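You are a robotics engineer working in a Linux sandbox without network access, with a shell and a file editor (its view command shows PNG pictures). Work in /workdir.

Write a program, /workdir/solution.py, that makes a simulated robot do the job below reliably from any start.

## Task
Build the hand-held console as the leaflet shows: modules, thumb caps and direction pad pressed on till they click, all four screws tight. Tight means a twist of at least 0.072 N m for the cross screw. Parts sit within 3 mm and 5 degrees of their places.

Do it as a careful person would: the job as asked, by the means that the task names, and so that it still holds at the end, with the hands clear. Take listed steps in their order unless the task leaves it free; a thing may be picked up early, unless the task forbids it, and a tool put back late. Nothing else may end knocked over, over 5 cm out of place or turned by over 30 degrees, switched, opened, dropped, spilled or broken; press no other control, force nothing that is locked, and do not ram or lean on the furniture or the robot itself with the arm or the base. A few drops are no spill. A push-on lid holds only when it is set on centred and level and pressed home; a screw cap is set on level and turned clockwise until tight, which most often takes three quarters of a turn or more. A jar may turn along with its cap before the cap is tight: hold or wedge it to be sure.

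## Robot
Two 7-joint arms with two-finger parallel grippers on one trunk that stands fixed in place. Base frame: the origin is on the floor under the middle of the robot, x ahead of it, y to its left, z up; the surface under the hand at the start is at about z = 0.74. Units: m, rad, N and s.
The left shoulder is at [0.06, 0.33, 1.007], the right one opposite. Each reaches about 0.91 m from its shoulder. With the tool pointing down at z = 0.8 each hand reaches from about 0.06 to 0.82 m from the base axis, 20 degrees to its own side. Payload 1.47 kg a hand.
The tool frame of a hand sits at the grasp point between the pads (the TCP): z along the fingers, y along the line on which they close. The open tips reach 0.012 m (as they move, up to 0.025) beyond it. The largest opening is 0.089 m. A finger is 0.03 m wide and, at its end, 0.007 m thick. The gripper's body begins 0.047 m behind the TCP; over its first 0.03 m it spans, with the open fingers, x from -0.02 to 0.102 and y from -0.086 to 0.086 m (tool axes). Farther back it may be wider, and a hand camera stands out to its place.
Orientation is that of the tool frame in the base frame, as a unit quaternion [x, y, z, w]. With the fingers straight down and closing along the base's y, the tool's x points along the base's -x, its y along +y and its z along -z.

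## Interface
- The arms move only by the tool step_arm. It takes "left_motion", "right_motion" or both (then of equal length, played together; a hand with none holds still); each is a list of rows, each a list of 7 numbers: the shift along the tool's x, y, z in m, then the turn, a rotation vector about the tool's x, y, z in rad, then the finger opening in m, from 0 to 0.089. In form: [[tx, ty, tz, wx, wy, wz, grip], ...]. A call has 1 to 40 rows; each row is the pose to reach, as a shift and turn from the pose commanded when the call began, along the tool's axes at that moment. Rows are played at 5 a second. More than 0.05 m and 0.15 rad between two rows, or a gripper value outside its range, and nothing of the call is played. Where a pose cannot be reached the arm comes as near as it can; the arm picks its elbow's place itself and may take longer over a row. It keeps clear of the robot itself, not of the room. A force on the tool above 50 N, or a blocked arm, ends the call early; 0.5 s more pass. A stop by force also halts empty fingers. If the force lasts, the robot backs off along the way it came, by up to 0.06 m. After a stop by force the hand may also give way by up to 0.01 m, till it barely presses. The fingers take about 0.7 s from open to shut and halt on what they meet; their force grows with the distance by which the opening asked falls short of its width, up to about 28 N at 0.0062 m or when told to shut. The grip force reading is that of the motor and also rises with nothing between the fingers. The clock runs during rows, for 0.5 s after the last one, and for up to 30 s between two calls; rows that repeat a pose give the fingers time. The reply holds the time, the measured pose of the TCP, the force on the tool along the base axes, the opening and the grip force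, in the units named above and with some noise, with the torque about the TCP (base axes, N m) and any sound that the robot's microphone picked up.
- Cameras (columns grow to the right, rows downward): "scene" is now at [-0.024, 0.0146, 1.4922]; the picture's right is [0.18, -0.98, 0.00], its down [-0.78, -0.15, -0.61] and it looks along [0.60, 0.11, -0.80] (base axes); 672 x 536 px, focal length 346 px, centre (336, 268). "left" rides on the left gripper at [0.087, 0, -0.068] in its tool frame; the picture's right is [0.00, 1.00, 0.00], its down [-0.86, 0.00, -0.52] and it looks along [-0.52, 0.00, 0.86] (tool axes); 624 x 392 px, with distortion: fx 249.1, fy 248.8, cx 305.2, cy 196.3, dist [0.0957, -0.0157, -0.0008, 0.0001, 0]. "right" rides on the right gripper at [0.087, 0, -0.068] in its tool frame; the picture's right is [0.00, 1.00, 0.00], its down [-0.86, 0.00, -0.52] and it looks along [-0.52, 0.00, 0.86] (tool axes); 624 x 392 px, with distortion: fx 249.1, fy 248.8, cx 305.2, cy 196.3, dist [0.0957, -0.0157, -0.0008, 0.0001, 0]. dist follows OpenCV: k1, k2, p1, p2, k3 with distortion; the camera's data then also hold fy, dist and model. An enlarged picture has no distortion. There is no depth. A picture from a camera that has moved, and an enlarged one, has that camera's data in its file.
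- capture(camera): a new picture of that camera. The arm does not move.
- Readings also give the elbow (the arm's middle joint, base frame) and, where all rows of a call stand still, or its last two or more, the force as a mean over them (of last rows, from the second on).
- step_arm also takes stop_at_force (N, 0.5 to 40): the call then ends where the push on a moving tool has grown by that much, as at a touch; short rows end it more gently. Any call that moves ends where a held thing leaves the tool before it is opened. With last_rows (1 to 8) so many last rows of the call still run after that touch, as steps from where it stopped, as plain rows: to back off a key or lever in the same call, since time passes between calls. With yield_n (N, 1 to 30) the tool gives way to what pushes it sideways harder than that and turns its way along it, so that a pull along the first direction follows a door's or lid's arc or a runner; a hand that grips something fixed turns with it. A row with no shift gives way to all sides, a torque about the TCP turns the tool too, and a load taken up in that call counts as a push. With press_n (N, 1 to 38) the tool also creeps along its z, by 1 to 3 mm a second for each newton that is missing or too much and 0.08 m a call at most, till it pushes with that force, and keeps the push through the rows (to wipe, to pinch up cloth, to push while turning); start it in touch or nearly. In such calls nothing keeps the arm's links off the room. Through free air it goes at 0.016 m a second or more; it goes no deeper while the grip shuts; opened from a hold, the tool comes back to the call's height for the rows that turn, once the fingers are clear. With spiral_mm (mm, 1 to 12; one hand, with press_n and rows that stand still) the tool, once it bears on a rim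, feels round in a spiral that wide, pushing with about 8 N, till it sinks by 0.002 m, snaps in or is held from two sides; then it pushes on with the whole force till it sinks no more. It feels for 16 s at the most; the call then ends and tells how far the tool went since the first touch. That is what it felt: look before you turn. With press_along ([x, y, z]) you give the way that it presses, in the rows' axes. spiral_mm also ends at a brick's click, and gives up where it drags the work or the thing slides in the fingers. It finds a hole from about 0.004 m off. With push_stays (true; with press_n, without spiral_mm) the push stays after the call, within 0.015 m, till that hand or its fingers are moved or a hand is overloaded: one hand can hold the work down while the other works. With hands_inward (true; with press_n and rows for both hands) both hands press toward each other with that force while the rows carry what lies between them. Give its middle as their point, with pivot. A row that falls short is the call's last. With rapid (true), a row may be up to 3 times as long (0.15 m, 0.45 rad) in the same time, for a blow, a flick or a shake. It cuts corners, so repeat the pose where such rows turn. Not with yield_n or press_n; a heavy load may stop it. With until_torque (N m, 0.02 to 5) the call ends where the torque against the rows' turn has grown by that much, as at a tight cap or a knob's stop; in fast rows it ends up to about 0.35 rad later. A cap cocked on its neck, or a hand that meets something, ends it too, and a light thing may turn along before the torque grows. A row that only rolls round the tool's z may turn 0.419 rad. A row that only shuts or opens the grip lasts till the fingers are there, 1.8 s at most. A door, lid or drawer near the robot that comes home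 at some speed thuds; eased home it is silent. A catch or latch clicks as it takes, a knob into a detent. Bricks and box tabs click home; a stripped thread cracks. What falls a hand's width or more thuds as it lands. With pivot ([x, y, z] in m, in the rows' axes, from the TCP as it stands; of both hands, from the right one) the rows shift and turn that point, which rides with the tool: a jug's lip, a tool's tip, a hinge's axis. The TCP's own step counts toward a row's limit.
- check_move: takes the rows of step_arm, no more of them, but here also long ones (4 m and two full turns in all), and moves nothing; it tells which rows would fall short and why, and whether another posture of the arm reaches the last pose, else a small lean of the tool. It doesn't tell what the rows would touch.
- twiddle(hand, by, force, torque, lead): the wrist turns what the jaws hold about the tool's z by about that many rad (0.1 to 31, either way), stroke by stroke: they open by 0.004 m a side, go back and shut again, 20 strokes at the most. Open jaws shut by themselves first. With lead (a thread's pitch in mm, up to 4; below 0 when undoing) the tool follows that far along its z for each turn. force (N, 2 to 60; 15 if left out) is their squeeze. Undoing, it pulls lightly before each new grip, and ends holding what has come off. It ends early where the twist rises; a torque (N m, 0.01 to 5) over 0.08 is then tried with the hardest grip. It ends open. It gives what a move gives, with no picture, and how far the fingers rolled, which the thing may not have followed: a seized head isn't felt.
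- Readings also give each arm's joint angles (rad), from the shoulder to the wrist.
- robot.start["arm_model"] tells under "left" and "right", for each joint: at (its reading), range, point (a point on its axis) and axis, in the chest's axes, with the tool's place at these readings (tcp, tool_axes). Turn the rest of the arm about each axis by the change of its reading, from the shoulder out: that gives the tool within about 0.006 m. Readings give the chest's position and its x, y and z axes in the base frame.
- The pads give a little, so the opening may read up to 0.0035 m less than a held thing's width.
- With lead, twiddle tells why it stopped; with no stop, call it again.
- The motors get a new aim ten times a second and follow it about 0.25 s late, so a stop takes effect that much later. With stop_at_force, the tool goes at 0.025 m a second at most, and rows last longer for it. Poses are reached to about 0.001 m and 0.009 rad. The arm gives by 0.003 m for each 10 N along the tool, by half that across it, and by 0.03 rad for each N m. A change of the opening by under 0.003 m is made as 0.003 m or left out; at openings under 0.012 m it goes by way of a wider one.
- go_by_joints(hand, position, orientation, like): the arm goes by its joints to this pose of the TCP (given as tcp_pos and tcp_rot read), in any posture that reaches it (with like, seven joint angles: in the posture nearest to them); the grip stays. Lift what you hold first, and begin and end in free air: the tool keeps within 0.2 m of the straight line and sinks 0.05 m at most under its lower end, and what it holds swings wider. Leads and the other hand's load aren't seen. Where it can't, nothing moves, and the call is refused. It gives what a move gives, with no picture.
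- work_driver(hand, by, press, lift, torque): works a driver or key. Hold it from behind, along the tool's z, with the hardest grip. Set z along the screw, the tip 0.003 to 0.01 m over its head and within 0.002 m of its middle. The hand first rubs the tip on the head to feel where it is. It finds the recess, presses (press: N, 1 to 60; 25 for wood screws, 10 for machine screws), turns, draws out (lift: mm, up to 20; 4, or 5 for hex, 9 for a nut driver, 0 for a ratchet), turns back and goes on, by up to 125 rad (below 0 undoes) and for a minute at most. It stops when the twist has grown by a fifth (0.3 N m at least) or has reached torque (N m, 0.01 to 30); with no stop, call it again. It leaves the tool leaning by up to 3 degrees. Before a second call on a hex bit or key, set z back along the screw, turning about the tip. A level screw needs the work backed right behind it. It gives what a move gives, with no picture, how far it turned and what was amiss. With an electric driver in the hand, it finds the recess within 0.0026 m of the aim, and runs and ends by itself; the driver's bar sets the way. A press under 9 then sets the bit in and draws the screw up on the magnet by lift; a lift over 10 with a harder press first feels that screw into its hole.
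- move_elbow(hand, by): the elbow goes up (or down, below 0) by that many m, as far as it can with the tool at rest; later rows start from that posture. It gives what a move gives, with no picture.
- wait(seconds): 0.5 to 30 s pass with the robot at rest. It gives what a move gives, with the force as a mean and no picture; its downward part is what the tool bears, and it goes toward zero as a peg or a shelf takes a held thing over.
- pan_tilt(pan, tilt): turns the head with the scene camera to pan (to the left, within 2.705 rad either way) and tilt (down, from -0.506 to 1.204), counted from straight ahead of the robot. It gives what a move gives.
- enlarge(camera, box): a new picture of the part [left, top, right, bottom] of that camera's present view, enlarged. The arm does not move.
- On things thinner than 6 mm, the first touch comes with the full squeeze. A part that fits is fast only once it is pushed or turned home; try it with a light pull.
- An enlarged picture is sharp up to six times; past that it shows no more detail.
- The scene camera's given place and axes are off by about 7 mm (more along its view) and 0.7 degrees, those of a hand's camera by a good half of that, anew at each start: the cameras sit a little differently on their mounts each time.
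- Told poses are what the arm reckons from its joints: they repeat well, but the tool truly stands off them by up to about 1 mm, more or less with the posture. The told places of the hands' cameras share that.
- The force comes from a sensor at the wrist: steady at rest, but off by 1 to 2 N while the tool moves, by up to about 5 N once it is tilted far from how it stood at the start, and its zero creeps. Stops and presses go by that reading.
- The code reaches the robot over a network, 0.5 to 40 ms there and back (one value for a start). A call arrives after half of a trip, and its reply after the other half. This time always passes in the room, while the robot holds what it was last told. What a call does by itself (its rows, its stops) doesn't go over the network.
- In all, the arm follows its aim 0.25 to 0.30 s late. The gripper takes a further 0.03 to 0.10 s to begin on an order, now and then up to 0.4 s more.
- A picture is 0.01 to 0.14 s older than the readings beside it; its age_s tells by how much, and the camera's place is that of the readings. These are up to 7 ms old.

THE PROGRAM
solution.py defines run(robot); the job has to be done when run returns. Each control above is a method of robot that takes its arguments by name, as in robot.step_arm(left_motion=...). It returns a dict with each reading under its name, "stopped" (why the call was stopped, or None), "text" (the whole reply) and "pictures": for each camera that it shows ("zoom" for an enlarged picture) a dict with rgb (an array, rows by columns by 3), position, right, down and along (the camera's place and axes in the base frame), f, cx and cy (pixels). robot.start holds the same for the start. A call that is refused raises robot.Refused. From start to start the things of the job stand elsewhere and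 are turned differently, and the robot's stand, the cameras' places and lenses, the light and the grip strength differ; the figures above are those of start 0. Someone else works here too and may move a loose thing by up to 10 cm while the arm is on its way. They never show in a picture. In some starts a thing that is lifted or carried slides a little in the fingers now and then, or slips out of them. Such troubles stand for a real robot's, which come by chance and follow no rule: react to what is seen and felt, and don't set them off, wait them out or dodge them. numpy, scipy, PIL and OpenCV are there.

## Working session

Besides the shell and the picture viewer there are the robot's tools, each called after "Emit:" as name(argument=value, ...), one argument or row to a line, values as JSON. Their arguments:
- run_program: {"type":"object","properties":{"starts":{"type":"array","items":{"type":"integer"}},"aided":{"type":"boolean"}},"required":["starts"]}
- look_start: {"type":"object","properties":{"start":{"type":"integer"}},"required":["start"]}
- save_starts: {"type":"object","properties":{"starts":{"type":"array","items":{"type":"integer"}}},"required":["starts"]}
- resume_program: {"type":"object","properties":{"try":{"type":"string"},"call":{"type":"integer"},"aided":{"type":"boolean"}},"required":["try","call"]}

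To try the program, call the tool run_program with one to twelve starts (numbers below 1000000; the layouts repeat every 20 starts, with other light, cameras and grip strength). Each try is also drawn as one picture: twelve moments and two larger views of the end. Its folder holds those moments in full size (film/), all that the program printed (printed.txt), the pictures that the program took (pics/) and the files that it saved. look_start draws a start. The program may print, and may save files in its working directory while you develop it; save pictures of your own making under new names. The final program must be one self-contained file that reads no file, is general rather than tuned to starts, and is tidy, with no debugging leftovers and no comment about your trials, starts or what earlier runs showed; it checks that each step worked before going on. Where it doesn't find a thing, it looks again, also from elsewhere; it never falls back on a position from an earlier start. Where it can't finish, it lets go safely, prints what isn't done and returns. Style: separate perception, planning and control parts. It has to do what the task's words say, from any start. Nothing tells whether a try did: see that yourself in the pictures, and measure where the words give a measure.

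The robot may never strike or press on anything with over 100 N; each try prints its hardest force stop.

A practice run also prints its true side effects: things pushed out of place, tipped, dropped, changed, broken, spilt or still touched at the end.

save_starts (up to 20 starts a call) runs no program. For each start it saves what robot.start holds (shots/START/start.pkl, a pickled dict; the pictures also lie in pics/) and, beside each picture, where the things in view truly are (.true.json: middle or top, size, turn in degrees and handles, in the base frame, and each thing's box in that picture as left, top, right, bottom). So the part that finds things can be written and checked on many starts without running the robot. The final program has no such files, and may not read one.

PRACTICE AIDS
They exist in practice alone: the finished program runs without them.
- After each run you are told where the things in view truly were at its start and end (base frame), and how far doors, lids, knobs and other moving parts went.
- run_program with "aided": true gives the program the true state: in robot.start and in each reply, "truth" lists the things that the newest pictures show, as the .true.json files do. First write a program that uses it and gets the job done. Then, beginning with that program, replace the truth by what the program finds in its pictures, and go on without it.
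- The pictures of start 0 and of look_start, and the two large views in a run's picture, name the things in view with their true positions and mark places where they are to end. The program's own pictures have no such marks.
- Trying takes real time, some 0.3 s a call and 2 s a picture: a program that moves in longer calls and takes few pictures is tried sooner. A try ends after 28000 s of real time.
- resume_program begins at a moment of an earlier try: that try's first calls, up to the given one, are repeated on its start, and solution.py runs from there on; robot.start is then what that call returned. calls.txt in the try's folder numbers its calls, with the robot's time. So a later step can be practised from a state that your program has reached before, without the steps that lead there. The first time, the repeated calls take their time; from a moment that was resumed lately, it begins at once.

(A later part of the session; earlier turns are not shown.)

```bash
cd /workdir; cat src/g_job.py
```

```text
# ======================================================================== the job: looking

class Lookout:
    """Moves the cameras to where they are needed, and keeps what they have shown."""

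    def __init__(self, robot, hands, room, console, planner):
        self.robot, self.hands, self.room, self.console, self.planner = robot, hands, room, console, planner
        self.head = Camera(robot, "scene", robot.start["pictures"]["scene"])
        self.survey = None
        self.taken, self.refuted, self.last_seen = [], [], {}

    def use(self, hand):
        for other in self.hands:
            if other is not hand:
                other.park()
        return hand

    def look_over_bench(self, pan=0.1):
        for hand in self.hands:
            hand.park()
        self.robot.pan_tilt(pan=pan, tilt=0.88)
        camera = View(self.robot.capture(camera="scene")["pictures"]["scene"]).camera
        area = np.array([(x, y, BENCH) for x in (0.2, 0.94) for y in (-0.5, 0.7)])
        self.survey = Survey([View(picture) for picture in self.head.pictures(camera, area, 0.7 * MM, 8)], BENCH)
        self.taken = []
        foot = self.survey.leaflet()
        if foot is not None:
            self.room.foot = shift(-0.008) @ foot

    def candidates(self, shape):
        survey = self.survey
        points = survey.plan.points
        allowed = (points[..., 0] < self.room.foot[0, 3]) & (points[..., 1] < 0.6) & (points[..., 1] > -0.5)
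        if self.console.pose is not None and shape is not BACK:
            allowed &= ~survey.covered_by(BACK, self.console.pose, 0)
        for place in [place for kind, place in self.taken if kind is shape]:
            allowed &= ~survey.covered_by(shape, place, 8 * MM)
        rated = [(rating - 0.3 * sum(kind is shape and apart(pose, place) < 0.012 for kind, place in self.refuted), pose)
                 for rating, pose in survey.candidates(shape, allowed)]
        return [pose for rating, pose in sorted(rated, key=lambda entry: -entry[0]) if rating > 0]

    def inspect(self, shape, guess, doubt, hands=None):
        """Looks closely for the part near a guessed pose. Returns None where it is not there."""
        way = self.planner.viewpoint(guess[:3, 3], max(0.19, 1.9 * (shape.radius + doubt)), hands or self.hands)
        if np.isinf(way.cost):
            return None
        hand = self.use(way.hand)
        hand.opening = WIDE_OPEN
        hand.travel(way.goal)
        if hand.width < WIDE_OPEN - 0.005:
            hand.set_fingers(WIDE_OPEN)
        step = float(np.clip(shape.radius / 60, 0.35 * MM, 1.5 * MM))
        around = guess[:3, 3] + (shape.radius + doubt) * np.array([(1, 1, 0), (1, -1, 0), (-1, 1, 0), (-1, -1, 0)])
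        wide = hand.photograph(around, step / 2, 2)
        blockers = self.console.blockers(but=shape)
        bases = hand.bench + (shape.rests if hand.calibrated else np.linspace(-0.008, 0.008, 4))
        rated = recognise(shape, wide, guess[:2, 3] - doubt, guess[:2, 3] + doubt, bases, step, blockers)
        if not rated or rated[0][0] < 0.3:
            return None
        pose = rated[0][1].pose
        views = hand.photograph(bounds(shape, pose, 0.004), 0.15 * MM, 3)
        rating, result = best_turn(shape, pose, views, step, 0.25 if shape is BOARD else 0.01, blockers)
        return Found(shape, result.pose, Clutter(wide, shape, result.pose, hand.bench)) if rating > 0.55 else None

    def find(self, shape):
        """Looks for a loose part until a close look confirms it."""
        if shape in self.last_seen:
            found = self.inspect(shape, self.last_seen.pop(shape), 0.03)
            if found is not None:
                return found
            self.look_over_bench()
        for pan in (0.1, -0.15, 0.35, 0.1):
            for guess in self.candidates(shape)[:3]:
                found = self.inspect(shape, guess, 0.028)
                if found is not None:
                    return found
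                self.refuted.append((shape, guess))
            self.look_over_bench(pan)
        raise Setback(f"no {shape.name} is to be seen")

    def calibrate(self, hand, pose):
        """Finds how the hand's camera sits, by looking at the back shell from many sides. Returns the shell's pose."""
        self.use(hand).set_fingers(WIDE_OPEN)
        poses = self.planner.calibration_poses(hand, pose)
        if len(poses) < 3:
            raise Setback("the back shell cannot be seen from enough sides")
        sightings = []
        for tool in poses:
            try:
                hand.travel(tool)
            except Setback:
                continue
            views = hand.photograph(bounds(BACK, pose, 0.008), 0.2 * MM, 3)
            doubt = 0.014 if len(sightings) < 3 else 0.005
            result = track(BACK, pose, views, doubt, rises=np.arange(0.001 - doubt, doubt, 0.004))
            result = fit(BACK, result.pose, views, [0.005] * 3 + [0.02] * 3, np.array([1.5, 1, 0.6, 0.4]) * MM)
            if result.quality > 0.7:
                sightings.append((views[0].told, hand.mount, result))
                hand.mount, pose, misses = camera_mount(sightings)
        if len(sightings) < min(5, len(poses)) or np.median(misses) > 1.2 * MM:
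            hand.mount = np.eye(4)
            raise Setback("the looks at the back shell do not agree")
        hand.bench, hand.calibrated = pose[2, 3], True
        return pose

    def sight_loose(self, hand, shape, pose):
        """Measures a part that lies within a few millimetres of the pose. Returns its pose and the pictures."""
        views = hand.photograph(bounds(shape, pose, 0.008), most=2)
        blockers = self.console.blockers(but=shape)
        if tilt_of(pose) > 0.06:
            result = settle_fit(shape, pose, views, 0.003, 0.06, blockers)
        else:
            result = track(shape, levelled(pose), views, 0.006, blockers)
        if result.quality < 0.5:
            raise Setback(f"the {shape.name} is no longer where it was")
        return result.pose, views

    def sight_again(self, hand, shape, pose, earlier):
        """Sharpens a part's pose by a second look from another place."""
        views = hand.photograph(bounds(shape, pose, 0.003), most=2)
        blockers = self.console.blockers(but=shape)
        pose = settle_fit(shape, pose, earlier + views, 1 * MM, 0.02, blockers).pose
        if settle_fit(shape, pose, views, 0.6 * MM, blockers=blockers).quality < 0.4:
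            raise Setback(f"the {shape.name} is no longer where it was")
        return pose

    def sight_load(self, hand):
        """Measures how the part sits between the fingers."""
        load = hand.load
        views = hand.photograph(bounds(load.shape, hand.pose @ load.hold, 0.005), most=3)
        swing = 1e-4 if load.shape.period == 0 else 0.05
        result = fit(load.shape, hand.pose @ load.hold, views, [0.002, 0.002, 0.4 * MM, 0.03, 0.03, swing],
                     np.array([2.5, 1.5, 0.8, 0.5, 0.3]) * MM)
        if result.quality < 0.45:
            raise Setback(f"the {load.shape.name} does not sit in the fingers as it should")
        load.hold = inverse(hand.pose) @ result.pose

    def photograph_seat(self, hand, step):
        seat = self.console.pose @ step.seat
        reach = max(0.05, step.shape.radius + 0.015)
        points = bounds(step.guide, self.console.pose_of(step.guide), 0.003)
        views = hand.photograph(seat[:3, 3] + np.clip(points - seat[:3, 3], -reach, reach), most=3)
        if hand.load is not None:
            for view in views:
                view.covers.append((hand.load.shape.solids, hand.pose @ hand.load.hold))
        return views

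    def sight_console(self, guide, views, doubt):
        """Corrects the console's pose by one of its parts."""
        before, blockers = self.console.pose_of(guide), self.console.blockers(but=guide)
        if doubt > 1.5 * MM:
            result = track(guide, levelled(before), views, doubt, blockers)
        else:
            result = settle_fit(guide, before, views, doubt, 0.004, blockers)
        if result.quality < 0.45:
            raise Setback("the console is no longer where it was")
        self.console.correct(guide, result.pose)

    def sight_seated(self, hand, step, seat):
        """Measures, from two places, how far the part is from its seat."""
        tool, views = hand.pose, []
        hand.opening = WIDE_OPEN
        for backs in ((0,), (0.07, 0.04, 0.02, -0.03)):
            hand.travel(self.planner.first_within_reach(hand, [shift(z=0.015) @ tool @ shift(-back) for back in backs]))
            views += hand.photograph(bounds(step.shape, self.console.pose @ seat, 0.03), most=2)
        blockers = self.console.blockers()
        result = settle_fit(step.shape, self.console.pose @ seat, views, 2 * MM, 0.05, blockers)
        guide = settle_fit(step.guide, self.console.pose_of(step.guide), views, 1.5 * MM, 0.004,
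                           self.console.blockers(but=step.guide) + [(step.shape.solids, result.pose)])
        self.console.correct(step.guide, guide.pose)
        miss = untwist(inverse(self.console.pose @ seat) @ result.pose)
        print("seated", step.shape.name, miss * 1e3, round(result.quality, 2), round(guide.quality, 2))
        return miss


# ======================================================================== the job: handling

class Workshop:
    """Builds the console, step by step."""

    def __init__(self, robot):
        self.robot = robot
        room = Room()
        self.hands = [Hand(robot, side, room) for side in ("left", "right")]
        self.console = Console()
        self.planner = Planner(self.hands, room, self.console)
        self.lookout = Lookout(robot, self.hands, room, self.console, self.planner)

    def pick(self, shape, way):
        """Takes the part, after a last look from the side of the fingers and from just above it."""
        hand, grip, lookout = way.hand, way.grip, self.lookout
        lookout.last_seen[shape] = way.start
        lookout.use(hand).rise()
        hand.opening = grip.opening
        lift = shift(z=max(0.0, shape.size[2] - grip.tips) + 0.012)
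        hand.travel(self.planner.first_within_reach(
            hand, [lift @ way.start @ grip.tool @ shift(-back, 0, -0.02) for back in (0.05, 0.025, 0)]))
        if abs(hand.width - grip.opening) > 3 * MM:
            hand.set_fingers(grip.opening)
        pose, views = lookout.sight_loose(hand, shape, way.start)
        hand.travel(lift @ pose @ grip.tool)
        pose = lookout.sight_again(hand, shape, pose, views)
        grasp = pose @ grip.tool
        self.planner.failed_grasps.append(grasp)
        hand.settle(lift @ grasp, tolerance=0.5 * MM)
        if not hand.glide(grasp, 1.5 * MM, stop_at_force=3.5):
            raise Setback(f"the fingers met something beside the {shape.name}")
        hand.settle(grasp, tolerance=0.7 * MM)
        hand.set_fingers(grip.width - 8 * MM)
        if not -3.6 * MM < hand.width - grip.width < 2 * MM:
            hand.set_fingers(grip.opening)
            raise Setback(f"the fingers did not close on the {shape.name}")
        self.planner.failed_grasps.pop()
        hold = inverse(hand.pose) @ pose
        hold[1, 3] = inverse(grip.tool)[1, 3]
        hand.load = Load(shape, hold, hand.width)
        lookout.taken.append((shape, pose))
        hand.glide(shift(z=0.006) @ hand.pose, 2 * MM)
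        hand.rise()

    def put_down(self, hand, pose, opening):
        """Sets the held part on the bench."""
        load = hand.load
        pose = flat(*pose[:2, 3], hand.bench, yaw_of(pose))
        hand.travel(hand.raised(pose @ inverse(load.hold)))
        self.lookout.sight_load(hand)
        hand.travel(shift(z=0.005) @ pose @ inverse(load.hold))
        hand.feel_down(0.008)
        self.lookout.last_seen[load.shape] = hand.pose @ load.hold
        hand.let_go(opening)
        hand.rise()

    def offer(self, hand, step, seat):
        """Brings the held part just over its seat, measuring both on the way. Returns the tool's pose at the seat."""
        def target():
            return self.console.pose @ seat @ inverse(hand.load.hold)
        lookout = self.lookout
        ways = [(0, 0.1), (0, -0.1), (0, 0.06), (0, -0.06)] if step.shape is FRONT else [(-0.06, 0), (-0.04, 0), (-0.02, 0)]
        hand.travel(self.planner.first_within_reach(
            hand, [shift(z=step.entry + 0.03) @ target() @ shift(*way) for way in ways + [(0, 0)]]))
        lookout.sight_load(hand)
        views = lookout.photograph_seat(hand, step)
        lookout.sight_console(step.guide, views, 0.006)
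        hand.travel(shift(z=step.entry + 0.005) @ target())
        lookout.sight_load(hand)
        lookout.sight_console(step.guide, views + lookout.photograph_seat(hand, step), 0.8 * MM)
        corners = apply(hand.load.hold, corners_of(step.shape)[::2] * 0.7)
        hand.settle(shift(z=step.entry + 0.002) @ target(), corners)
        return target()

    def insert(self, hand, step, target, grip):
        hand.rest()
        spare = 0.004 if step.shape is FRONT else -0.0015
        hand.feel_down(hand.pose[2, 3] - target[2, 3] - spare)
        hand.rest()
        print("short by", round(1e3 * (hand.pose[2, 3] - target[2, 3]), 2))
        if step.clicks:
            for force in (10, 20, 30):
                hand.play([np.zeros(6)] * 8, press_n=force)
                print("short by", round(1e3 * (hand.pose[2, 3] - target[2, 3]), 2))
                if "click" in hand.text:
                    break
        hand.let_go(grip.width + 7 * MM)
        hand.glide(shift(z=0.012) @ hand.pose, 3 * MM)
        hand.rise()

    def fetch(self, step):
        """Takes up the step's part so that it can be fitted, by way of a place on the bench if need be."""
        for last in (False, False, True):
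            found = self.lookout.find(step.shape)
            way = self.planner.to_seat(step, found)
            if way.cost > 4 and not last:
                self.lookout.look_over_bench()
                relay = self.planner.to_relay(step, found, self.lookout.survey)
                if relay.cost + 1 < way.cost:
                    self.pick(step.shape, relay)
                    self.put_down(relay.hand, relay.goal, relay.grip.opening)
                    continue
            if np.isinf(way.cost):
                raise Setback(f"no hand can bring the {step.shape.name} to its place")
            self.pick(step.shape, way)
            return way

    def install(self, step):
        way = self.fetch(step)
        seat = step.seat @ levelled(frame((inverse(self.console.pose) @ way.goal)[:3, :3]))
        target = self.offer(way.hand, step, seat)
        self.insert(way.hand, step, target, way.grip)
        self.lookout.sight_seated(way.hand, step, seat)
        self.console.fitted.append((step.shape, step.seat))
        self.lookout.last_seen.pop(step.shape)

    def set_up(self):
        lookout = self.lookout
        lookout.look_over_bench()
        seen_at = lookout.candidates(BACK)[0]
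        found = lookout.find(BACK)
        left, right = self.hands
        found.pose = lookout.calibrate(left, found.pose)
        spot = work_spot(lookout.survey, seen_at, [hand.arm.shoulder for hand in self.hands])
        if not np.allclose(spot, levelled(seen_at)):
            spot = flat(*(spot[:3, 3] + found.pose[:3, 3] - seen_at[:3, 3]),
                        yaw_of(found.pose) + wrap(yaw_of(spot) - yaw_of(seen_at)))
            way = self.planner.choose(found, [(0, spot)], LOOSE_GRIPS[BACK], self.planner.bench_cost, [left])
            self.pick(BACK, way)
            self.put_down(left, spot, way.grip.opening)
            found = lookout.find(BACK)
        self.console.pose = lookout.calibrate(right, found.pose)
        self.console.fitted = [(BACK, np.eye(4))]


def run(robot):
    shop = Workshop(robot)
    shop.set_up()
    for step in INNER_STEPS + OUTER_STEPS:
        shop.install(step)
```

```bash
cd /workdir; cat src/e_planning.py
```

```text
# ======================================================================== planning: arms and grips

DOWN = np.diag([1.0, -1.0, -1.0, 1.0])
CAMERA_LEAN = np.arctan2(0.5175, 0.8557)
CAMERA = shift(0.087, 0, -0.068) @ turn_y(-CAMERA_LEAN) @ turn_z(np.pi / 2)
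WIDE_OPEN = 0.089
BENCH = 0.74
ABOVE_ALL = BENCH + 0.066
BODY = np.array([(x, y, z) for x in (-0.025, 0.105) for y in (-0.086, 0, 0.086) for z in (-0.047, -0.08)]
                + [(0.125, y, z) for y in (-0.05, 0.05) for z in (-0.06, -0.12)]
                + [(x, y, z) for x in (-0.04, 0.04) for y in (-0.04, 0.04) for z in (-0.12, -0.18, -0.24, -0.3)])


def finger_points(width):
    """Points on the outside of both fingers, in the tool frame."""
    half, tip = width / 2, finger_reach(width)
    ends = [(x, y, 0.0 if abs(x) < 0.014 else -0.002) for x in np.linspace(-0.015, 0.015, 11) for y in (0, 0.0035, 0.007)]
    backs = [(x, 0.0145, z) for x in np.linspace(-0.0095, 0.0095, 5) for z in (-0.009, -0.02)]
    return np.array([(x, side * (half + y), tip + z) for x, y, z in ends + backs for side in (-1, 1)])


def corners_of(shape):
    return np.array(list(itertools.product((-0.5, 0.5), (-0.5, 0.5), (0, 1)))) * shape.size


def equivalents(shape, pose, steps=12):
    """The poses in which the part looks the same."""
    period = shape.period or 2 * np.pi / steps
    return [pose @ turn_z(k * period) for k in range(int(round(2 * np.pi / period)))]


class Kinematics:
    """One arm's joints, from the model that the robot gives."""

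    def __init__(self, model, chest):
        self.axes = unit(model["axis"]) @ chest[:3, :3].T
        self.points = apply(chest, model["point"])
        self.at = np.array(model["at"])
        self.low, self.high = np.array(model["range"]).T
        self.tool = chest @ frame(Rotation.from_matrix(np.array(model["tool_axes"]).T).as_matrix(), model["tcp"])
        self.shoulder = self.points[0]

    def forward(self, joints):
        """The tool's pose, and a point on each joint's axis with that axis."""
        rot, pos = np.eye(3), np.zeros(3)
        points, axes = np.empty((7, 3)), np.empty((7, 3))
        for k, (point, axis, angle) in enumerate(zip(self.points, self.axes, joints - self.at)):
            points[k], axes[k] = rot @ point + pos, rot @ axis
            rot = rot @ rotation(axis, angle)
            pos = points[k] - rot @ point
        return frame(rot, pos) @ self.tool, points, axes

    def seed(self, pose):
        wrist = pose[:3, 3] - 0.247 * pose[:3, 2] - self.shoulder
        joints = np.array([np.sign(self.axes[0, 2]) * np.arctan2(wrist[1], wrist[0]), 0.3, 0, 1.5, 0, 1.3, 0])
        tool, _, axes = self.forward(joints)
        rest = tool[:3, :3].T @ pose[:3, :3]
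        joints[6] = np.arctan2(rest[1, 0] - rest[0, 1], rest[0, 0] + rest[1, 1]) * np.sign(axes[6] @ tool[:3, 2])
        return joints

    def solve(self, pose, seed=None):
        """Joint angles for the pose, with the elbow up; None where there are none."""
        if np.linalg.norm(pose[:3, 3] - 0.2 * pose[:3, 2] - self.shoulder) > 0.79:
            return None
        joints = self.seed(pose) if seed is None else np.array(seed, float)
        for _ in range(50):
            tool, points, axes = self.forward(joints)
            miss = np.r_[pose[:3, 3] - tool[:3, 3], 0.3 * Rotation.from_matrix(pose[:3, :3] @ tool[:3, :3].T).as_rotvec(),
                         -0.004 * joints[2]]
            jacobian = np.vstack([np.cross(axes, tool[:3, 3] - points).T, 0.3 * axes.T, 0.004 * np.eye(7)[2]])
            change = np.linalg.solve(jacobian.T @ jacobian + 1e-5 * np.eye(7), jacobian.T @ miss)
            joints = wrap(joints + change * min(1.0, 0.4 / max(np.abs(change).max(), 1e-9)))
            joints[3] = np.clip(joints[3] % (2 * np.pi), 0.45, 3.3) if joints[3] < -2 else max(joints[3], 0.45)
            if np.abs(change).max() < 1e-3:
                break
        within = np.all((joints > self.low + 0.03) & (joints < self.high - 0.03))
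        return joints if within and np.linalg.norm(miss[:6]) < 1 * MM else None

    def strain(self, pose):
        """How awkward the pose is for the arm; infinite where it should not be tried."""
        joints = self.solve(pose)
        if joints is None:
            return np.inf
        room = np.minimum(joints - self.low, self.high - joints)
        if joints[3] < 0.6 or room.min() < 0.1:
            return np.inf
        return float(3 * np.clip(0.5 - room, 0, None).sum() + 3 * max(0.0, 1.0 - joints[3])
                     + 2 * max(0.0, 0.35 - abs(joints[5])) + 0.1 * abs(joints[6]) + 0.1 * abs(joints[4]))

    def route(self, start, goal, depth=3):
        """Postures between which joint motion keeps the tool near the straight line."""
        middle = self.forward((start + goal) / 2)[0]
        straight = (self.forward(start)[0][:3, 3] + self.forward(goal)[0][:3, 3]) / 2
        away = middle[:3, 3] - straight
        if depth and (np.linalg.norm(away) > 0.06 or away[2] < -0.008):
            via = self.solve(frame(middle[:3, :3], straight), (start + goal) / 2)
            if via is not None:
                return self.route(start, via, depth - 1) + self.route(via, goal, depth - 1)
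        return [goal]


class Room:
    """What the hands have to keep off: the bench and the leaflet at its back."""

    def __init__(self):
        self.foot = flat(0.78, 0.1, BENCH, 0)

    def gap(self, points):
        """The least distance from the points to the leaflet's face."""
        return float(-apply(inverse(self.foot @ turn_y(LEAFLET_LEAN)), points)[:, 0].max())

    def admits(self, tool, width):
        body = apply(tool, BODY)
        return (body[:, 2].min() > BENCH + 0.035 and self.gap(body) > 0.008
                and self.gap(apply(tool, finger_points(width))) > 0.003)


class Grip:
    """A way to take a part: where the finger tips are in the part's frame, and how far apart.

    At a yaw of zero the fingers close along the part's y. A lean turns the tool about that line, a roll across it.
    `edge` is how far from the middle of the fingers' ends the part is taken.
    """

    def __init__(self, x, y, tips, yaw, width, play=12, edge=0, lean=0.0, roll=0.0):
        self.tips, self.width = tips * MM, width * MM
        self.opening = min(WIDE_OPEN, self.width + play * MM)
        self.slant = float(np.hypot(lean, roll))
        tool = (flat(x * MM, y * MM, 0, yaw) @ DOWN @ turn_y(lean) @ turn_x(roll)
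                @ shift(-edge * MM, 0, -finger_reach(self.width)))
        self.tool = shift(z=self.tips - apply(tool, finger_points(self.width))[:, 2].min()) @ tool

    def footprint(self):
        """Points of the part's frame that the fingers sweep, with a margin."""
        ys = np.linspace(self.width / 2, self.opening / 2 + 0.0095, 12)
        return apply(self.tool, [(x, side * y, finger_reach(self.width))
                                 for x in np.linspace(-0.017, 0.017, 24) for y in ys for side in (-1, 1)])


def either_way(x, y, tips, yaw, width, play=12, leans=(0,), rolls=(0,), edge=9):
    """A grip with the camera on one side or the other. A leaning one takes the part near the lower finger corner."""
    return [Grip(x, y, tips, yaw + turn, width, play, -edge * np.sign(lean), lean, roll)
            for turn in (0, np.pi) for lean in leans for roll in rolls]


def looking_at(point, distance, yaw, slant=0.0):
    """The tool's pose at which the camera has the point a little above the middle of its picture.

    Without a slant the camera is right over the point; with one it stands off to the tool's x.
    """
    rot = turn_z(yaw) @ DOWN @ turn_y(CAMERA_LEAN - 0.17 - slant)
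    sight = (rot @ CAMERA)[:3, :3] @ [0, -np.sin(0.17), np.cos(0.17)]
    return frame(rot[:3, :3], np.asarray(point) - distance * sight - rot[:3, :3] @ CAMERA[:3, 3])


def spread_out(poses, count):
    """Some of the poses, as differently turned as can be."""
    turns = Rotation.from_matrix([pose[:3, :3] for pose in poses])
    axes = np.array([pose[:3, 2] for pose in poses])
    nearest, chosen = np.full(len(poses), np.inf), [0]
    while len(chosen) < min(count, len(poses)):
        last = chosen[-1]
        other = (turns * turns[last].inv()).magnitude() + np.linalg.norm(axes - axes[last], axis=1)
        nearest = np.minimum(nearest, other)
        chosen.append(int(np.argmax(nearest)))
    return [poses[k] for k in chosen]


def free_places(survey, room, size, margin, yaws):
    """Level poses at which a thing of this size stands on bare bench, with the room left round each."""
    places = np.stack(np.meshgrid(np.arange(0.28, 0.68, 0.008), np.arange(-0.3, 0.45, 0.008)), axis=-1).reshape(-1, 2)
    radius = min(size[1] / 2, 0.014)
    xs, ys = (np.linspace(radius - s / 2, s / 2 - radius, int(s / 0.012) + 1) for s in size[:2])
    spots = np.array([(x, y, 0) for x in xs for y in ys])
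    for yaw in yaws:
        spare = room[survey.plan.cells(places[:, None] + apply(turn_z(yaw), spots)[:, :2])].min(axis=1) - radius
        yield yaw, places[spare > margin], spare[spare > margin]


def relay_places(survey, shape, pose, shoulders):
    """Free places for a part that both hands reach, the best first."""
    room = survey.room(without=[(shape, pose)])
    found = []
    for yaw, places, spare in free_places(survey, room, shape.size, 0.012, np.radians(np.arange(0, 180, 30))):
        reach = np.linalg.norm(places[:, None] - np.array(shoulders)[:, :2], axis=2)
        cost = (10 * np.clip(np.maximum(reach - 0.58, 0.36 - reach), 0, None).sum(axis=1)
                + 30 * np.clip(0.045 - spare, 0, None) + 0.5 * np.linalg.norm(places - pose[:2, 3], axis=1)
                + 20 * np.clip(survey.front_edge() + 0.06 + shape.radius / 2 - places[:, 0], 0, None))
        if len(places):
            found += [(cost.min(), flat(*places[np.argmin(cost)], survey.height, yaw + turn)) for turn in (0, np.pi)]
    return sorted(found, key=lambda entry: entry[0])


def work_spot(survey, seen_at, shoulders):
    """Where the back shell is best built on: within reach of the nearer hand for sure, and of both if possible."""
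    room = survey.room(without=[(BACK, seen_at)])
    near, far = sorted(shoulders, key=lambda shoulder: np.linalg.norm(shoulder - seen_at[:3, 3]))
    best = np.inf, seen_at
    here = [(yaw_of(seen_at), seen_at[None, :2, 3], np.array([0.03]))]
    options = free_places(survey, room, BACK.size, 0.012, yaw_of(seen_at) + np.radians(np.arange(-90, 90, 10)))
    for moved, (yaw, places, spare) in enumerate(itertools.chain(here, options)):
        if not len(places):
            continue
        corners, ends = (places[:, None] + apply(turn_z(yaw), points)[:, :2]
                         for points in (corners_of(BACK)[::2], [(-0.086, 0, 0), (0.086, 0, 0)]))
        first, second = np.linalg.norm(corners - near[:2], axis=2), np.linalg.norm(ends - far[:2], axis=2)
        cost = (40 * np.clip(np.maximum(first - 0.68, 0.29 - first), 0, None).max(axis=1)
                + np.clip(15 * np.maximum(second - 0.65, 0.33 - second).max(axis=1), 0, 0.9) + 0.5 * second.max(axis=1)
                + 20 * np.clip(survey.front_edge() + 0.05 - corners[..., 0].min(axis=1), 0, None)
                + 30 * np.clip(0.032 - spare, 0, None) + 0.05 * abs(wrap(yaw - yaw_of(seen_at))) + 0.1 * bool(moved))
        if cost.min() < best[0]:
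            best = cost.min(), flat(*places[np.argmin(cost)], seen_at[2, 3], yaw)
    return best[1]

# ======================================================================== planning: the steps of the leaflet

QUARTER = np.pi / 2
LEANS = (0, 0.3, -0.3, 0.6, -0.6)


class Step:
    """One part and its seat in the console.

    `guide` is the fitted part that the seat belongs to, `entry` the height over the seat at which the part
    first meets it, and `clicks` whether it has to be pressed home.
    """

    def __init__(self, shape, seat, guide, grips, entry, clicks=False):
        self.shape, self.seat, self.guide, self.grips = shape, shift(*np.array(seat) * MM), guide, grips
        self.entry, self.clicks = entry * MM, clicks


def two_ways(shape, tips, along_y, along_x, **slants):
    return either_way(0, 0, tips, 0, along_y, **slants) + either_way(0, 0, tips, QUARTER, along_x, **slants)


INNER_STEPS = [
    *(Step(SPEAKER, (x, -31, 3), BACK, [Grip(0, 0, 3.8, 0, 28)], 4) for x in (-57.5, 57.5)),
    Step(BATTERY, (0, 7, 3), BACK, two_ways(BATTERY, 3.8, 36, 60), 4),
    Step(BOARD, (0, 4, 13), BACK, either_way(86, -16, 15, QUARTER, 28.6), 7),
    Step(AMPLIFIER, (33.15, 4, 15.6), BOARD, either_way(-6, 0, 2.5, 0, 34), 6, True),
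    Step(PROCESSOR, (-23.75, 4, 15.6), BOARD, either_way(0, 0, 2.5, 0, 40), 6, True),
    Step(SCREEN, (0, 4, 33), BOARD, either_way(0, 0, 1, 0, 58), 5),
    Step(FRONT, (0, 0, 14), BACK, either_way(0, -39, 21.5, 0, 32, 16), 26),
]
SCREW_STEPS = [Step(SCREW, (x, y, 43.5), FRONT, [Grip(0, 0, 1, 0, 9, 10, edge=-12)], 8) for x, y in SCREW_HOLES]
OUTER_STEPS = [
    Step(PAD, (-86, -12, 35), FRONT, [Grip(0, 0, 9, 0, 27)], 7, True),
    *(Step(CAP, (x, 23, 35), FRONT, [Grip(0, 0, 10.5, 0, 19)], 10, True) for x in (-86, 86)),
]
LOOSE_GRIPS = {
    BACK: either_way(0, -53.5, 4.5, 0, 3, 20) + either_way(0, 53.5, 4.5, 0, 3, 14),
    SPEAKER: [Grip(0, 0, 1.5, 0, 28, edge=-9 * np.sign(lean), lean=lean) for lean in LEANS],
    BATTERY: two_ways(BATTERY, 1.5, 36, 60, leans=LEANS),
    BOARD: [grip for yaw in (QUARTER, QUARTER - 0.7, QUARTER + 0.7)
            for grip in either_way(86, -16, 15, yaw, 28.6, leans=LEANS, edge=4)],
    AMPLIFIER: two_ways(AMPLIFIER, 1.5, 34, 24, leans=LEANS),
    PROCESSOR: two_ways(PROCESSOR, 1.5, 40, 40, leans=LEANS),
    SCREEN: either_way(0, 0, 1, 0, 58, leans=LEANS, edge=13),
    FRONT: either_way(0, -39, 12, 0, 32, 16, leans=LEANS) + either_way(0, 43, 12, 0, 24, 16, leans=LEANS),
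    PAD: [Grip(0, 0, 6, 0, 27, edge=-9 * np.sign(lean), lean=lean) for lean in LEANS],
    CAP: [Grip(0, 0, 6, 0, 19, edge=-9 * np.sign(lean), lean=lean) for lean in LEANS],
    LYING_SCREW: [Grip(0, 0, 1, 0, 9, 10, edge=-12 * np.sign(lean), lean=lean, roll=roll)
                  for lean in LEANS for roll in (0, 0.2, -0.2)],
}


class Console:
    """Where the console stands and what has been fitted so far."""

    def __init__(self):
        self.pose = None
        self.fitted = []

    def blockers(self, but=None):
        return [(shape.solids, self.pose @ seat) for shape, seat in self.fitted if shape is not but]

    def pose_of(self, part):
        return self.pose @ next(seat for shape, seat in self.fitted if shape is part)

    def correct(self, part, seen_at):
        self.pose = seen_at @ inverse(self.pose_of(part)) @ self.pose


class Way:
    """A way to move a part: by which hand and grip, from which of its like poses, to where and at what cost."""

    def __init__(self, cost=np.inf, hand=None, grip=None, start=None, goal=None):
        self.cost, self.hand, self.grip, self.start, self.goal = cost, hand, grip, start, goal


def cheapest(ways):
    return min(ways, key=lambda way: way.cost, default=Way())


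class Planner:
    """Chooses hands, grips and places to look from."""

    def __init__(self, hands, room, console):
        self.hands, self.room, self.console = hands, room, console
        self.failed_grasps = []

    def viewpoint(self, point, distance, hands):
        """A hand and a pose from which its camera looks down on the point."""
        ways = []
        for hand in hands:
            outward = np.arctan2(*(point - hand.arm.shoulder)[1::-1])
            far = 3 * np.linalg.norm(point - hand.arm.shoulder) + 0.2 * hand.parked
            for turn, slant in itertools.product((0, -0.7, 0.7, -1.5, 1.5, 3), (0, -0.3, 0.3, -0.6)):
                pose = hand.raised(looking_at(point, distance, outward + turn, slant))
                if self.room.admits(pose, WIDE_OPEN):
                    ways.append(Way(hand.arm.strain(pose) + far + 2 * abs(slant) + 0.05 * abs(turn), hand, goal=pose))
                    if ways[-1].cost < far + 0.25:
                        break
        return cheapest(ways)

    def calibration_poses(self, hand, pose):
        """Poses from which the hand's camera sees a shell from many sides."""
        poses = [hand.raised(looking_at(apply(pose, (x, 0, 0)), distance, yaw, slant))
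                 for x, distance, slant in ((0, 0.2, 0), (0.04, 0.21, 0.37), (-0.04, 0.21, 0.37), (0, 0.24, -0.35))
                 for yaw in np.radians([0, 45, -45, 90, -90, 135, -135, 180])]
        poses = [p for p in poses if self.room.admits(p, WIDE_OPEN) and hand.arm.strain(p) < 1.5]
        return sorted(spread_out(poses, 7), key=lambda p: hand.arm.solve(p)[6]) if poses else []

    def first_within_reach(self, hand, poses):
        """The first of the poses that the hand can take over the things on the bench, or else the last."""
        poses = [hand.raised(pose) for pose in poses]
        return next((p for p in poses if self.room.admits(p, hand.opening) and hand.arm.strain(p) < 3), poses[-1])

    def tool_cost(self, hand, tool, grip):
        if not self.room.admits(tool, grip.opening):
            return np.inf
        cost = hand.arm.strain(tool)
        return cost if np.isinf(cost) else max(cost, hand.arm.strain(shift(z=0.07) @ tool))

    def pick_cost(self, hand, pose, grip, clutter):
        tool = pose @ grip.tool
        cost = self.tool_cost(hand, tool, grip) + 2 * grip.slant
        if clutter is not None and pose[2, 3] + grip.tips < BENCH + 0.02:
            cost += 200 * max(0.0, clutter.share(apply(pose, grip.footprint())) - 0.004)
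        alike = [apart(tool, failed) < 0.015 and abs(tool[:3, 1] @ failed[:3, 1]) > 0.9 for failed in self.failed_grasps]
        return cost + 2 * sum(alike)

    def seat_cost(self, hand, seat, grip):
        fingers = apply(seat @ grip.tool, finger_points(grip.width + 6 * MM))
        room = min(clearance(fingers + [0, 0, 1.5 * MM], *blocker) for blocker in self.console.blockers())
        return self.tool_cost(hand, seat @ grip.tool, grip) + 1000 * max(0.0, 2 * MM - room)

    def bench_cost(self, hand, place, grip):
        return self.tool_cost(hand, place @ grip.tool, grip)

    def choose(self, found, goals, grips, cost_there, hands=None):
        """The cheapest way from where the part lies to one of the goals, which come with a cost each."""
        ways = []
        for hand, grip in itertools.product(hands or self.hands, grips):
            here = cheapest(Way(self.pick_cost(hand, pose, grip, found.clutter), start=pose)
                            for pose in equivalents(found.shape, found.pose))
            if here.cost < cheapest(ways).cost:
                there = cheapest(Way(cost + cost_there(hand, goal, grip), goal=goal) for cost, goal in goals)
                ways.append(Way(here.cost + there.cost + 0.1 * hand.parked, hand, grip, here.start, there.goal))
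        return cheapest(ways)

    def to_seat(self, step, found):
        seats = [(0, seat) for seat in equivalents(step.shape, self.console.pose @ step.seat)]
        return self.choose(found, seats, step.grips, self.seat_cost)

    def to_relay(self, step, found, survey):
        """The way to a free place on the bench from which the part is easily fitted."""
        places = relay_places(survey, found.shape, found.pose, [hand.arm.shoulder for hand in self.hands])[:8]
        goals = [(cost + self.to_seat(step, Found(found.shape, place)).cost, turned)
                 for cost, place in places[:1 if found.shape.period == 0 else None] for turned in [place]]
        if found.shape.period == 0 and goals:
            goals = [(goals[0][0], place) for place in equivalents(found.shape, goals[0][1])]
        return self.choose(found, [goal for goal in goals if np.isfinite(goal[0])], LOOSE_GRIPS[found.shape],
                           self.bench_cost)
```

```bash
cd /workdir; cat src/c_vision.py
```

```text
# ======================================================================== perception: pictures and edges

def disc(diameter):
    size = max(1, int(diameter)) | 1
    return cv2.getStructuringElement(cv2.MORPH_ELLIPSE, (size, size))


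class View:
    """One picture without distortion, with the place of its camera."""

    def __init__(self, picture, mount=None, covers=()):
        axes = Rotation.from_matrix(np.c_[picture["right"], picture["down"], picture["along"]]).as_matrix()
        self.told = frame(axes, picture["position"])
        self.mount = np.eye(4) if mount is None else mount
        self.focal = float(picture["f"])
        self.centre = np.array([picture["cx"], picture["cy"]]) - 0.5
        self.rgb = np.asarray(picture["rgb"])
        gain = 120.0 / np.clip(np.percentile(self.rgb, 70), 60, 200)
        self.image = cv2.GaussianBlur(np.sqrt(self.rgb.astype(np.float32) * np.float32(255 * gain)), (0, 0), 0.9)
        self.covers = list(covers)
        change = np.linalg.norm(self.image[:, 2:] - self.image[:, :-2], axis=2) / 2
        self.grain = float(np.percentile(change, 30))

    @property
    def camera(self):
        return self.told @ self.mount

    @property
    def eye(self):
        return self.camera[:3, 3]

    def project(self, points):
        local = apply(inverse(self.camera), points)
        depth = np.maximum(local[..., 2], 1e-3)
        return local[..., :2] / depth[..., None] * self.focal + self.centre, depth

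    def on_plane(self, pixels, height):
        pixels = np.asarray(pixels, float)
        rays = np.concatenate([(pixels - self.centre) / self.focal, np.ones_like(pixels[..., :1])], axis=-1)
        rays = rays @ self.camera[:3, :3].T
        return self.eye + rays * ((height - self.eye[2]) / rays[..., 2:])

    def inside(self, pixels, margin=4):
        rows, columns = self.image.shape[:2]
        return np.all((pixels >= margin) & (pixels <= [columns - 1 - margin, rows - 1 - margin]), axis=-1)

    def sample(self, pixels, image=None):
        pixels = np.asarray(pixels, np.float32)
        grid = pixels.reshape(pixels.shape[0], -1, 2)
        values = cv2.remap(self.image if image is None else image, grid, None, cv2.INTER_LINEAR,
                           borderMode=cv2.BORDER_REPLICATE)
        return values.reshape(pixels.shape[:-1] + (-1,))

    def masked(self, pixels):
        """Which pixels show the robot's own fingers."""
        if not self.covers:
            return np.zeros(pixels.shape[:-1], bool)
        mask = np.zeros(self.image.shape[:2], np.uint8)
        signs = np.array(list(itertools.product((-1, 1), (-1, 1), (0, 1))))
        for solids, pose in self.covers:
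            for x, y, hx, hy, bottom, top, _ in solids:
                corners = [x, y, bottom] + signs * [hx, hy, top - bottom]
                outline = np.clip(self.project(apply(pose, corners))[0], -2e4, 2e4).astype(np.int32)
                cv2.fillConvexPoly(mask, cv2.convexHull(outline), 255)
        return self.sample(pixels, cv2.dilate(mask, np.ones((9, 9), np.uint8)))[..., 0] > 0


class Plan:
    """The pictures redrawn from above on a level plane: rows run along y, columns along x."""

    def __init__(self, views, low, high, height, step):
        self.low, self.step, self.height, self.eye = np.array(low, float), step, height, views[0].eye
        xs, ys = (np.arange(a, b + step / 2, step) for a, b in zip(low, high))
        self.points = np.stack([*np.meshgrid(xs, ys), np.full((len(ys), len(xs)), height)], axis=-1)
        total = np.zeros(self.points.shape, np.float32)
        weight = np.zeros(self.points.shape[:2], np.float32)
        for view in views:
            pixels, depth = view.project(self.points)
            rows, columns = view.image.shape[:2]
            inward = np.minimum(pixels, [columns - 1, rows - 1] - pixels).min(axis=-1)
            share = np.clip(inward, 0, 40).astype(np.float32)
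            if not share.any():
                continue
            spread = 0.45 * step * view.focal / np.median(depth)
            image = cv2.GaussianBlur(view.image, (0, 0), spread) if spread > 0.8 else view.image
            share *= ~view.masked(pixels)
            total += view.sample(pixels, image) * share[..., None]
            weight += share
        self.valid = cv2.erode((weight > 0).astype(np.uint8), np.ones((3, 3), np.uint8)) > 0
        self.image = total / np.maximum(weight, 1e-6)[..., None]

    def cells(self, points):
        cells = np.round((np.asarray(points)[..., :2] - self.low) / self.step).astype(int)
        return np.clip(cells[..., 1], 0, self.valid.shape[0] - 1), np.clip(cells[..., 0], 0, self.valid.shape[1] - 1)

    def covered_by(self, shape, pose, margin):
        """The cells that a part hides from the camera."""
        mask = np.zeros(self.valid.shape, np.uint8)
        square = np.array(list(itertools.product((-1, 1), (-1, 1))))
        ring = np.array([(np.cos(a), np.sin(a)) for a in np.arange(16) * np.pi / 8])
        for x, y, hx, hy, bottom, top, is_round in shape.solids:
            rim = (ring if is_round else square) * [hx, hy] + [x, y]
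            corners = apply(pose, [(*point, z) for point in rim for z in (0, top)])
            corners = self.eye + (corners - self.eye) * ((self.height - self.eye[2]) / (corners[:, 2:] - self.eye[2]))
            cells = np.round((corners[:, :2] - self.low) / self.step).astype(np.int32)
            cv2.fillConvexPoly(mask, cv2.convexHull(cells), 1)
        return cv2.dilate(mask, disc(2 * margin / self.step)) > 0

    def tensor(self):
        gx, gy = (cv2.Sobel(self.image, cv2.CV_32F, *order, scale=0.125) * self.valid[..., None]
                  for order in ((1, 0), (0, 1)))
        return (gx * gx).sum(axis=2), (gy * gy).sum(axis=2), (gx * gy).sum(axis=2)

    def directions(self):
        """Edge directions as doubled angles, of length 1 at a clear edge and 0 on a plain surface."""
        xx, yy, xy = self.tensor()
        floor = max(2.5, 4 * np.sqrt(np.percentile((xx + yy)[self.valid], 30))) if self.valid.any() else 1.0
        thin = cv2.GaussianBlur(xx + yy, (0, 0), 1.0) * 0.5
        field = np.dstack([xx - yy, 2 * xy]) / (0.5 * (xx + yy) + thin + floor ** 2)[..., None]
        return field[..., 0] + 1j * field[..., 1]


def search(shape, views, low, high, base, step, yaws, count=3):
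    """The level poses between two corners at which the shape's edges agree best with the pictures."""
    top = shape.seen == ALWAYS
    levels = np.round(shape.points[:, 2] / (1.5 * step)).astype(int)
    margin = int(shape.radius / step) + 3
    low, high = np.array(low, float), np.array(high, float)
    fields = {level: Plan(views, low - margin * step, high + margin * step,
                          base + shape.points[top & (levels == level), 2].mean(), step).directions()
              for level in set(levels[top])}
    rows, columns = np.array(next(iter(fields.values())).shape) - 2 * margin
    fields = {level: np.ascontiguousarray(field.astype(np.complex64)) for level, field in fields.items()}
    weights = shape.weights[top] / shape.weights[top].sum()
    angles = np.arctan2(shape.normals[top, 1], shape.normals[top, 0])
    scores = np.empty((len(yaws), rows, columns), np.float32)
    for score, yaw in zip(scores, yaws):
        cells = np.round(apply(turn_z(yaw), shape.points[top])[:, :2] / step).astype(int) + margin
        total = np.zeros((rows, columns), np.complex64)
        for (i, j), level, factor in zip(cells, levels[top], weights * np.exp(-2j * (angles + yaw))):
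            total += np.complex64(factor) * fields[level][j:j + rows, i:i + columns]
        score[:] = total.real
    found = []
    near = max(2, int(0.25 * shape.size[:2].min() / step))
    for _ in range(count):
        k, j, i = np.unravel_index(np.argmax(scores), scores.shape)
        if scores[k, j, i] <= 0:
            break
        found.append((float(scores[k, j, i]), flat(*(low + step * np.array([i, j])), base, yaws[k])))
        alike = np.abs(wrap(np.array(yaws) - yaws[k], shape.period or 1e-6)) < 0.6
        scores[alike, max(0, j - near):j + near + 1, max(0, i - near):i + near + 1] = -1
    return found


def edge_matches(shape, pose, view, reach, blockers=()):
    """Looks across each visible edge point for the edge in the picture.

    Returns the points, the direction in which a point's shift changes its miss, the misses, the weights
    (zero where no edge shows) and the weight of all points that ought to show.
    """
    points, tangents, visible = shape.edges(pose, view.eye)
    pixels, depth = view.project(points)
    visible = visible & view.inside(pixels)
    for solids, place in [(shape.solids, pose), *view.covers, *blockers]:
        if visible.any() and len(solids):
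            visible[visible] = ~hidden(points[visible], view.eye, solids, place)
    if not visible.any():
        return np.zeros((0, 3)), np.zeros((0, 3)), np.zeros(0), np.zeros(0), 0.0
    points, pixels, depth = points[visible], pixels[visible], depth[visible]
    along = unit(view.project(points + 1e-4 * tangents[visible])[0] - pixels)
    across = np.c_[-along[:, 1], along[:, 0]]
    span = max(2, int(np.ceil(reach * view.focal / np.median(depth))))
    steps = np.arange(-span - 1, span + 2)
    grid = (pixels[:, None, None] + steps[:, None, None] * across[:, None, None]
            + np.array([-2.0, 0.0, 2.0])[:, None] * along[:, None, None])
    strip = view.sample(grid)
    profile = strip.mean(axis=2)
    lengthwise = np.linalg.norm(strip[:, 2:-2, 2] - strip[:, 2:-2, 0], axis=2) / 4
    change = np.linalg.norm(profile[:, 2:] - profile[:, :-2], axis=2) / 2
    before, peak, after = change[:, :-2], change[:, 1:-1], change[:, 2:]
    floor = max(1.2, 1.8 * view.grain)
    crest = (peak >= before) & (peak >= after) & (lengthwise < 0.45 * peak)
    merit = np.sqrt(peak) * np.exp(-0.8 * (steps[2:-2] / span) ** 2) * crest
    best = np.arange(len(points)), np.argmax(merit, axis=1)
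    bend = np.minimum(before[best] - 2 * peak[best] + after[best], -1e-6)
    offset = steps[2:-2][best[1]] + np.clip(0.5 * (before[best] - after[best]) / bend, -0.5, 0.5)
    clear = (merit[best] > 0) * np.clip(peak[best] / floor - 1, 0, 1)
    slope = np.c_[across, -np.sum(across * (pixels - view.centre), axis=1) / view.focal]
    weights = shape.weights[visible]
    return points, slope @ view.camera[:3, :3].T, offset * depth / view.focal, weights * clear, float(weights.sum())


class Fit:
    """A fitted pose, the share and the amount of the expected edges that agree with it, and its covariance."""

    def __init__(self, pose, quality, support, covariance):
        self.pose, self.quality, self.support, self.covariance = pose, quality, support, covariance


def fit(shape, pose, views, spread, reaches, blockers=()):
    """Moves the shape onto its edges. `spread` is the doubt about the pose, along and about its own axes."""
    start, stiffness = pose, 1 / np.array(spread, float) ** 2
    pixel = min(np.linalg.norm(view.eye - pose[:3, 3]) / view.focal for view in views)
    for reach in reaches:
        found = [edge_matches(shape, pose, view, reach, blockers) for view in views]
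        points, slopes, misses, weights = (np.concatenate([f[k] for f in found]) for k in range(4))
        slopes, arms = slopes @ pose[:3, :3], apply(inverse(pose), points)
        jacobian = np.c_[slopes, np.cross(arms, slopes)]
        scale = max(reach / 3, 0.6 * pixel)
        gone, change = untwist(inverse(start) @ pose), np.zeros(6)
        for _ in range(6):
            robust = weights / (1 + ((misses - jacobian @ change) / scale) ** 2) / (2 * scale) ** 2
            normal = (jacobian.T * robust) @ jacobian + np.diag(stiffness)
            change = np.linalg.solve(normal, (jacobian.T * robust) @ misses - stiffness * gone)
        pose = pose @ twist(change)
    tolerance = max(0.3 * MM, 1.0 * pixel)
    found = [edge_matches(shape, pose, view, 1.5 * tolerance, blockers) for view in views]
    agree = sum(float(np.sum(f[3] * (np.abs(f[2]) < tolerance))) for f in found)
    return Fit(pose, agree / max(sum(f[4] for f in found), 1e-6), agree, np.linalg.inv(normal))


def camera_mount(sightings):
    """How a hand's camera truly sits against its told place, from fits of one still part seen from many sides.

    A sighting is the told camera frame, the mount assumed so far and the fit. Returns the mount, the part's
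    pose and how far each sighting is left from it.
    """
    told = [sighting[0] for sighting in sightings]
    seen = [inverse(camera @ mount) @ result.pose for camera, mount, result in sightings]
    posture = np.diag([0.3 * MM] * 3 + [0.0015] * 3) ** 2
    weights = [np.linalg.cholesky(np.linalg.inv(result.covariance + posture)).T for _, _, result in sightings]
    start = sightings[0][2].pose

    def gaps(unknown):
        part = start @ twist(unknown[6:])
        return [untwist(inverse(camera @ twist(unknown[:6]) @ local) @ part) for camera, local in zip(told, seen)]

    def misses(unknown):
        scaled = [weight @ gap for weight, gap in zip(weights, gaps(unknown))]
        return np.concatenate([*scaled, unknown[:6] / ([0.005] * 3 + [0.008] * 3)])

    unknown = least_squares(misses, np.zeros(12), x_scale=0.001, loss="soft_l1").x
    return twist(unknown[:6]), start @ twist(unknown[6:]), [np.linalg.norm(gap[:3]) for gap in gaps(unknown)]
```

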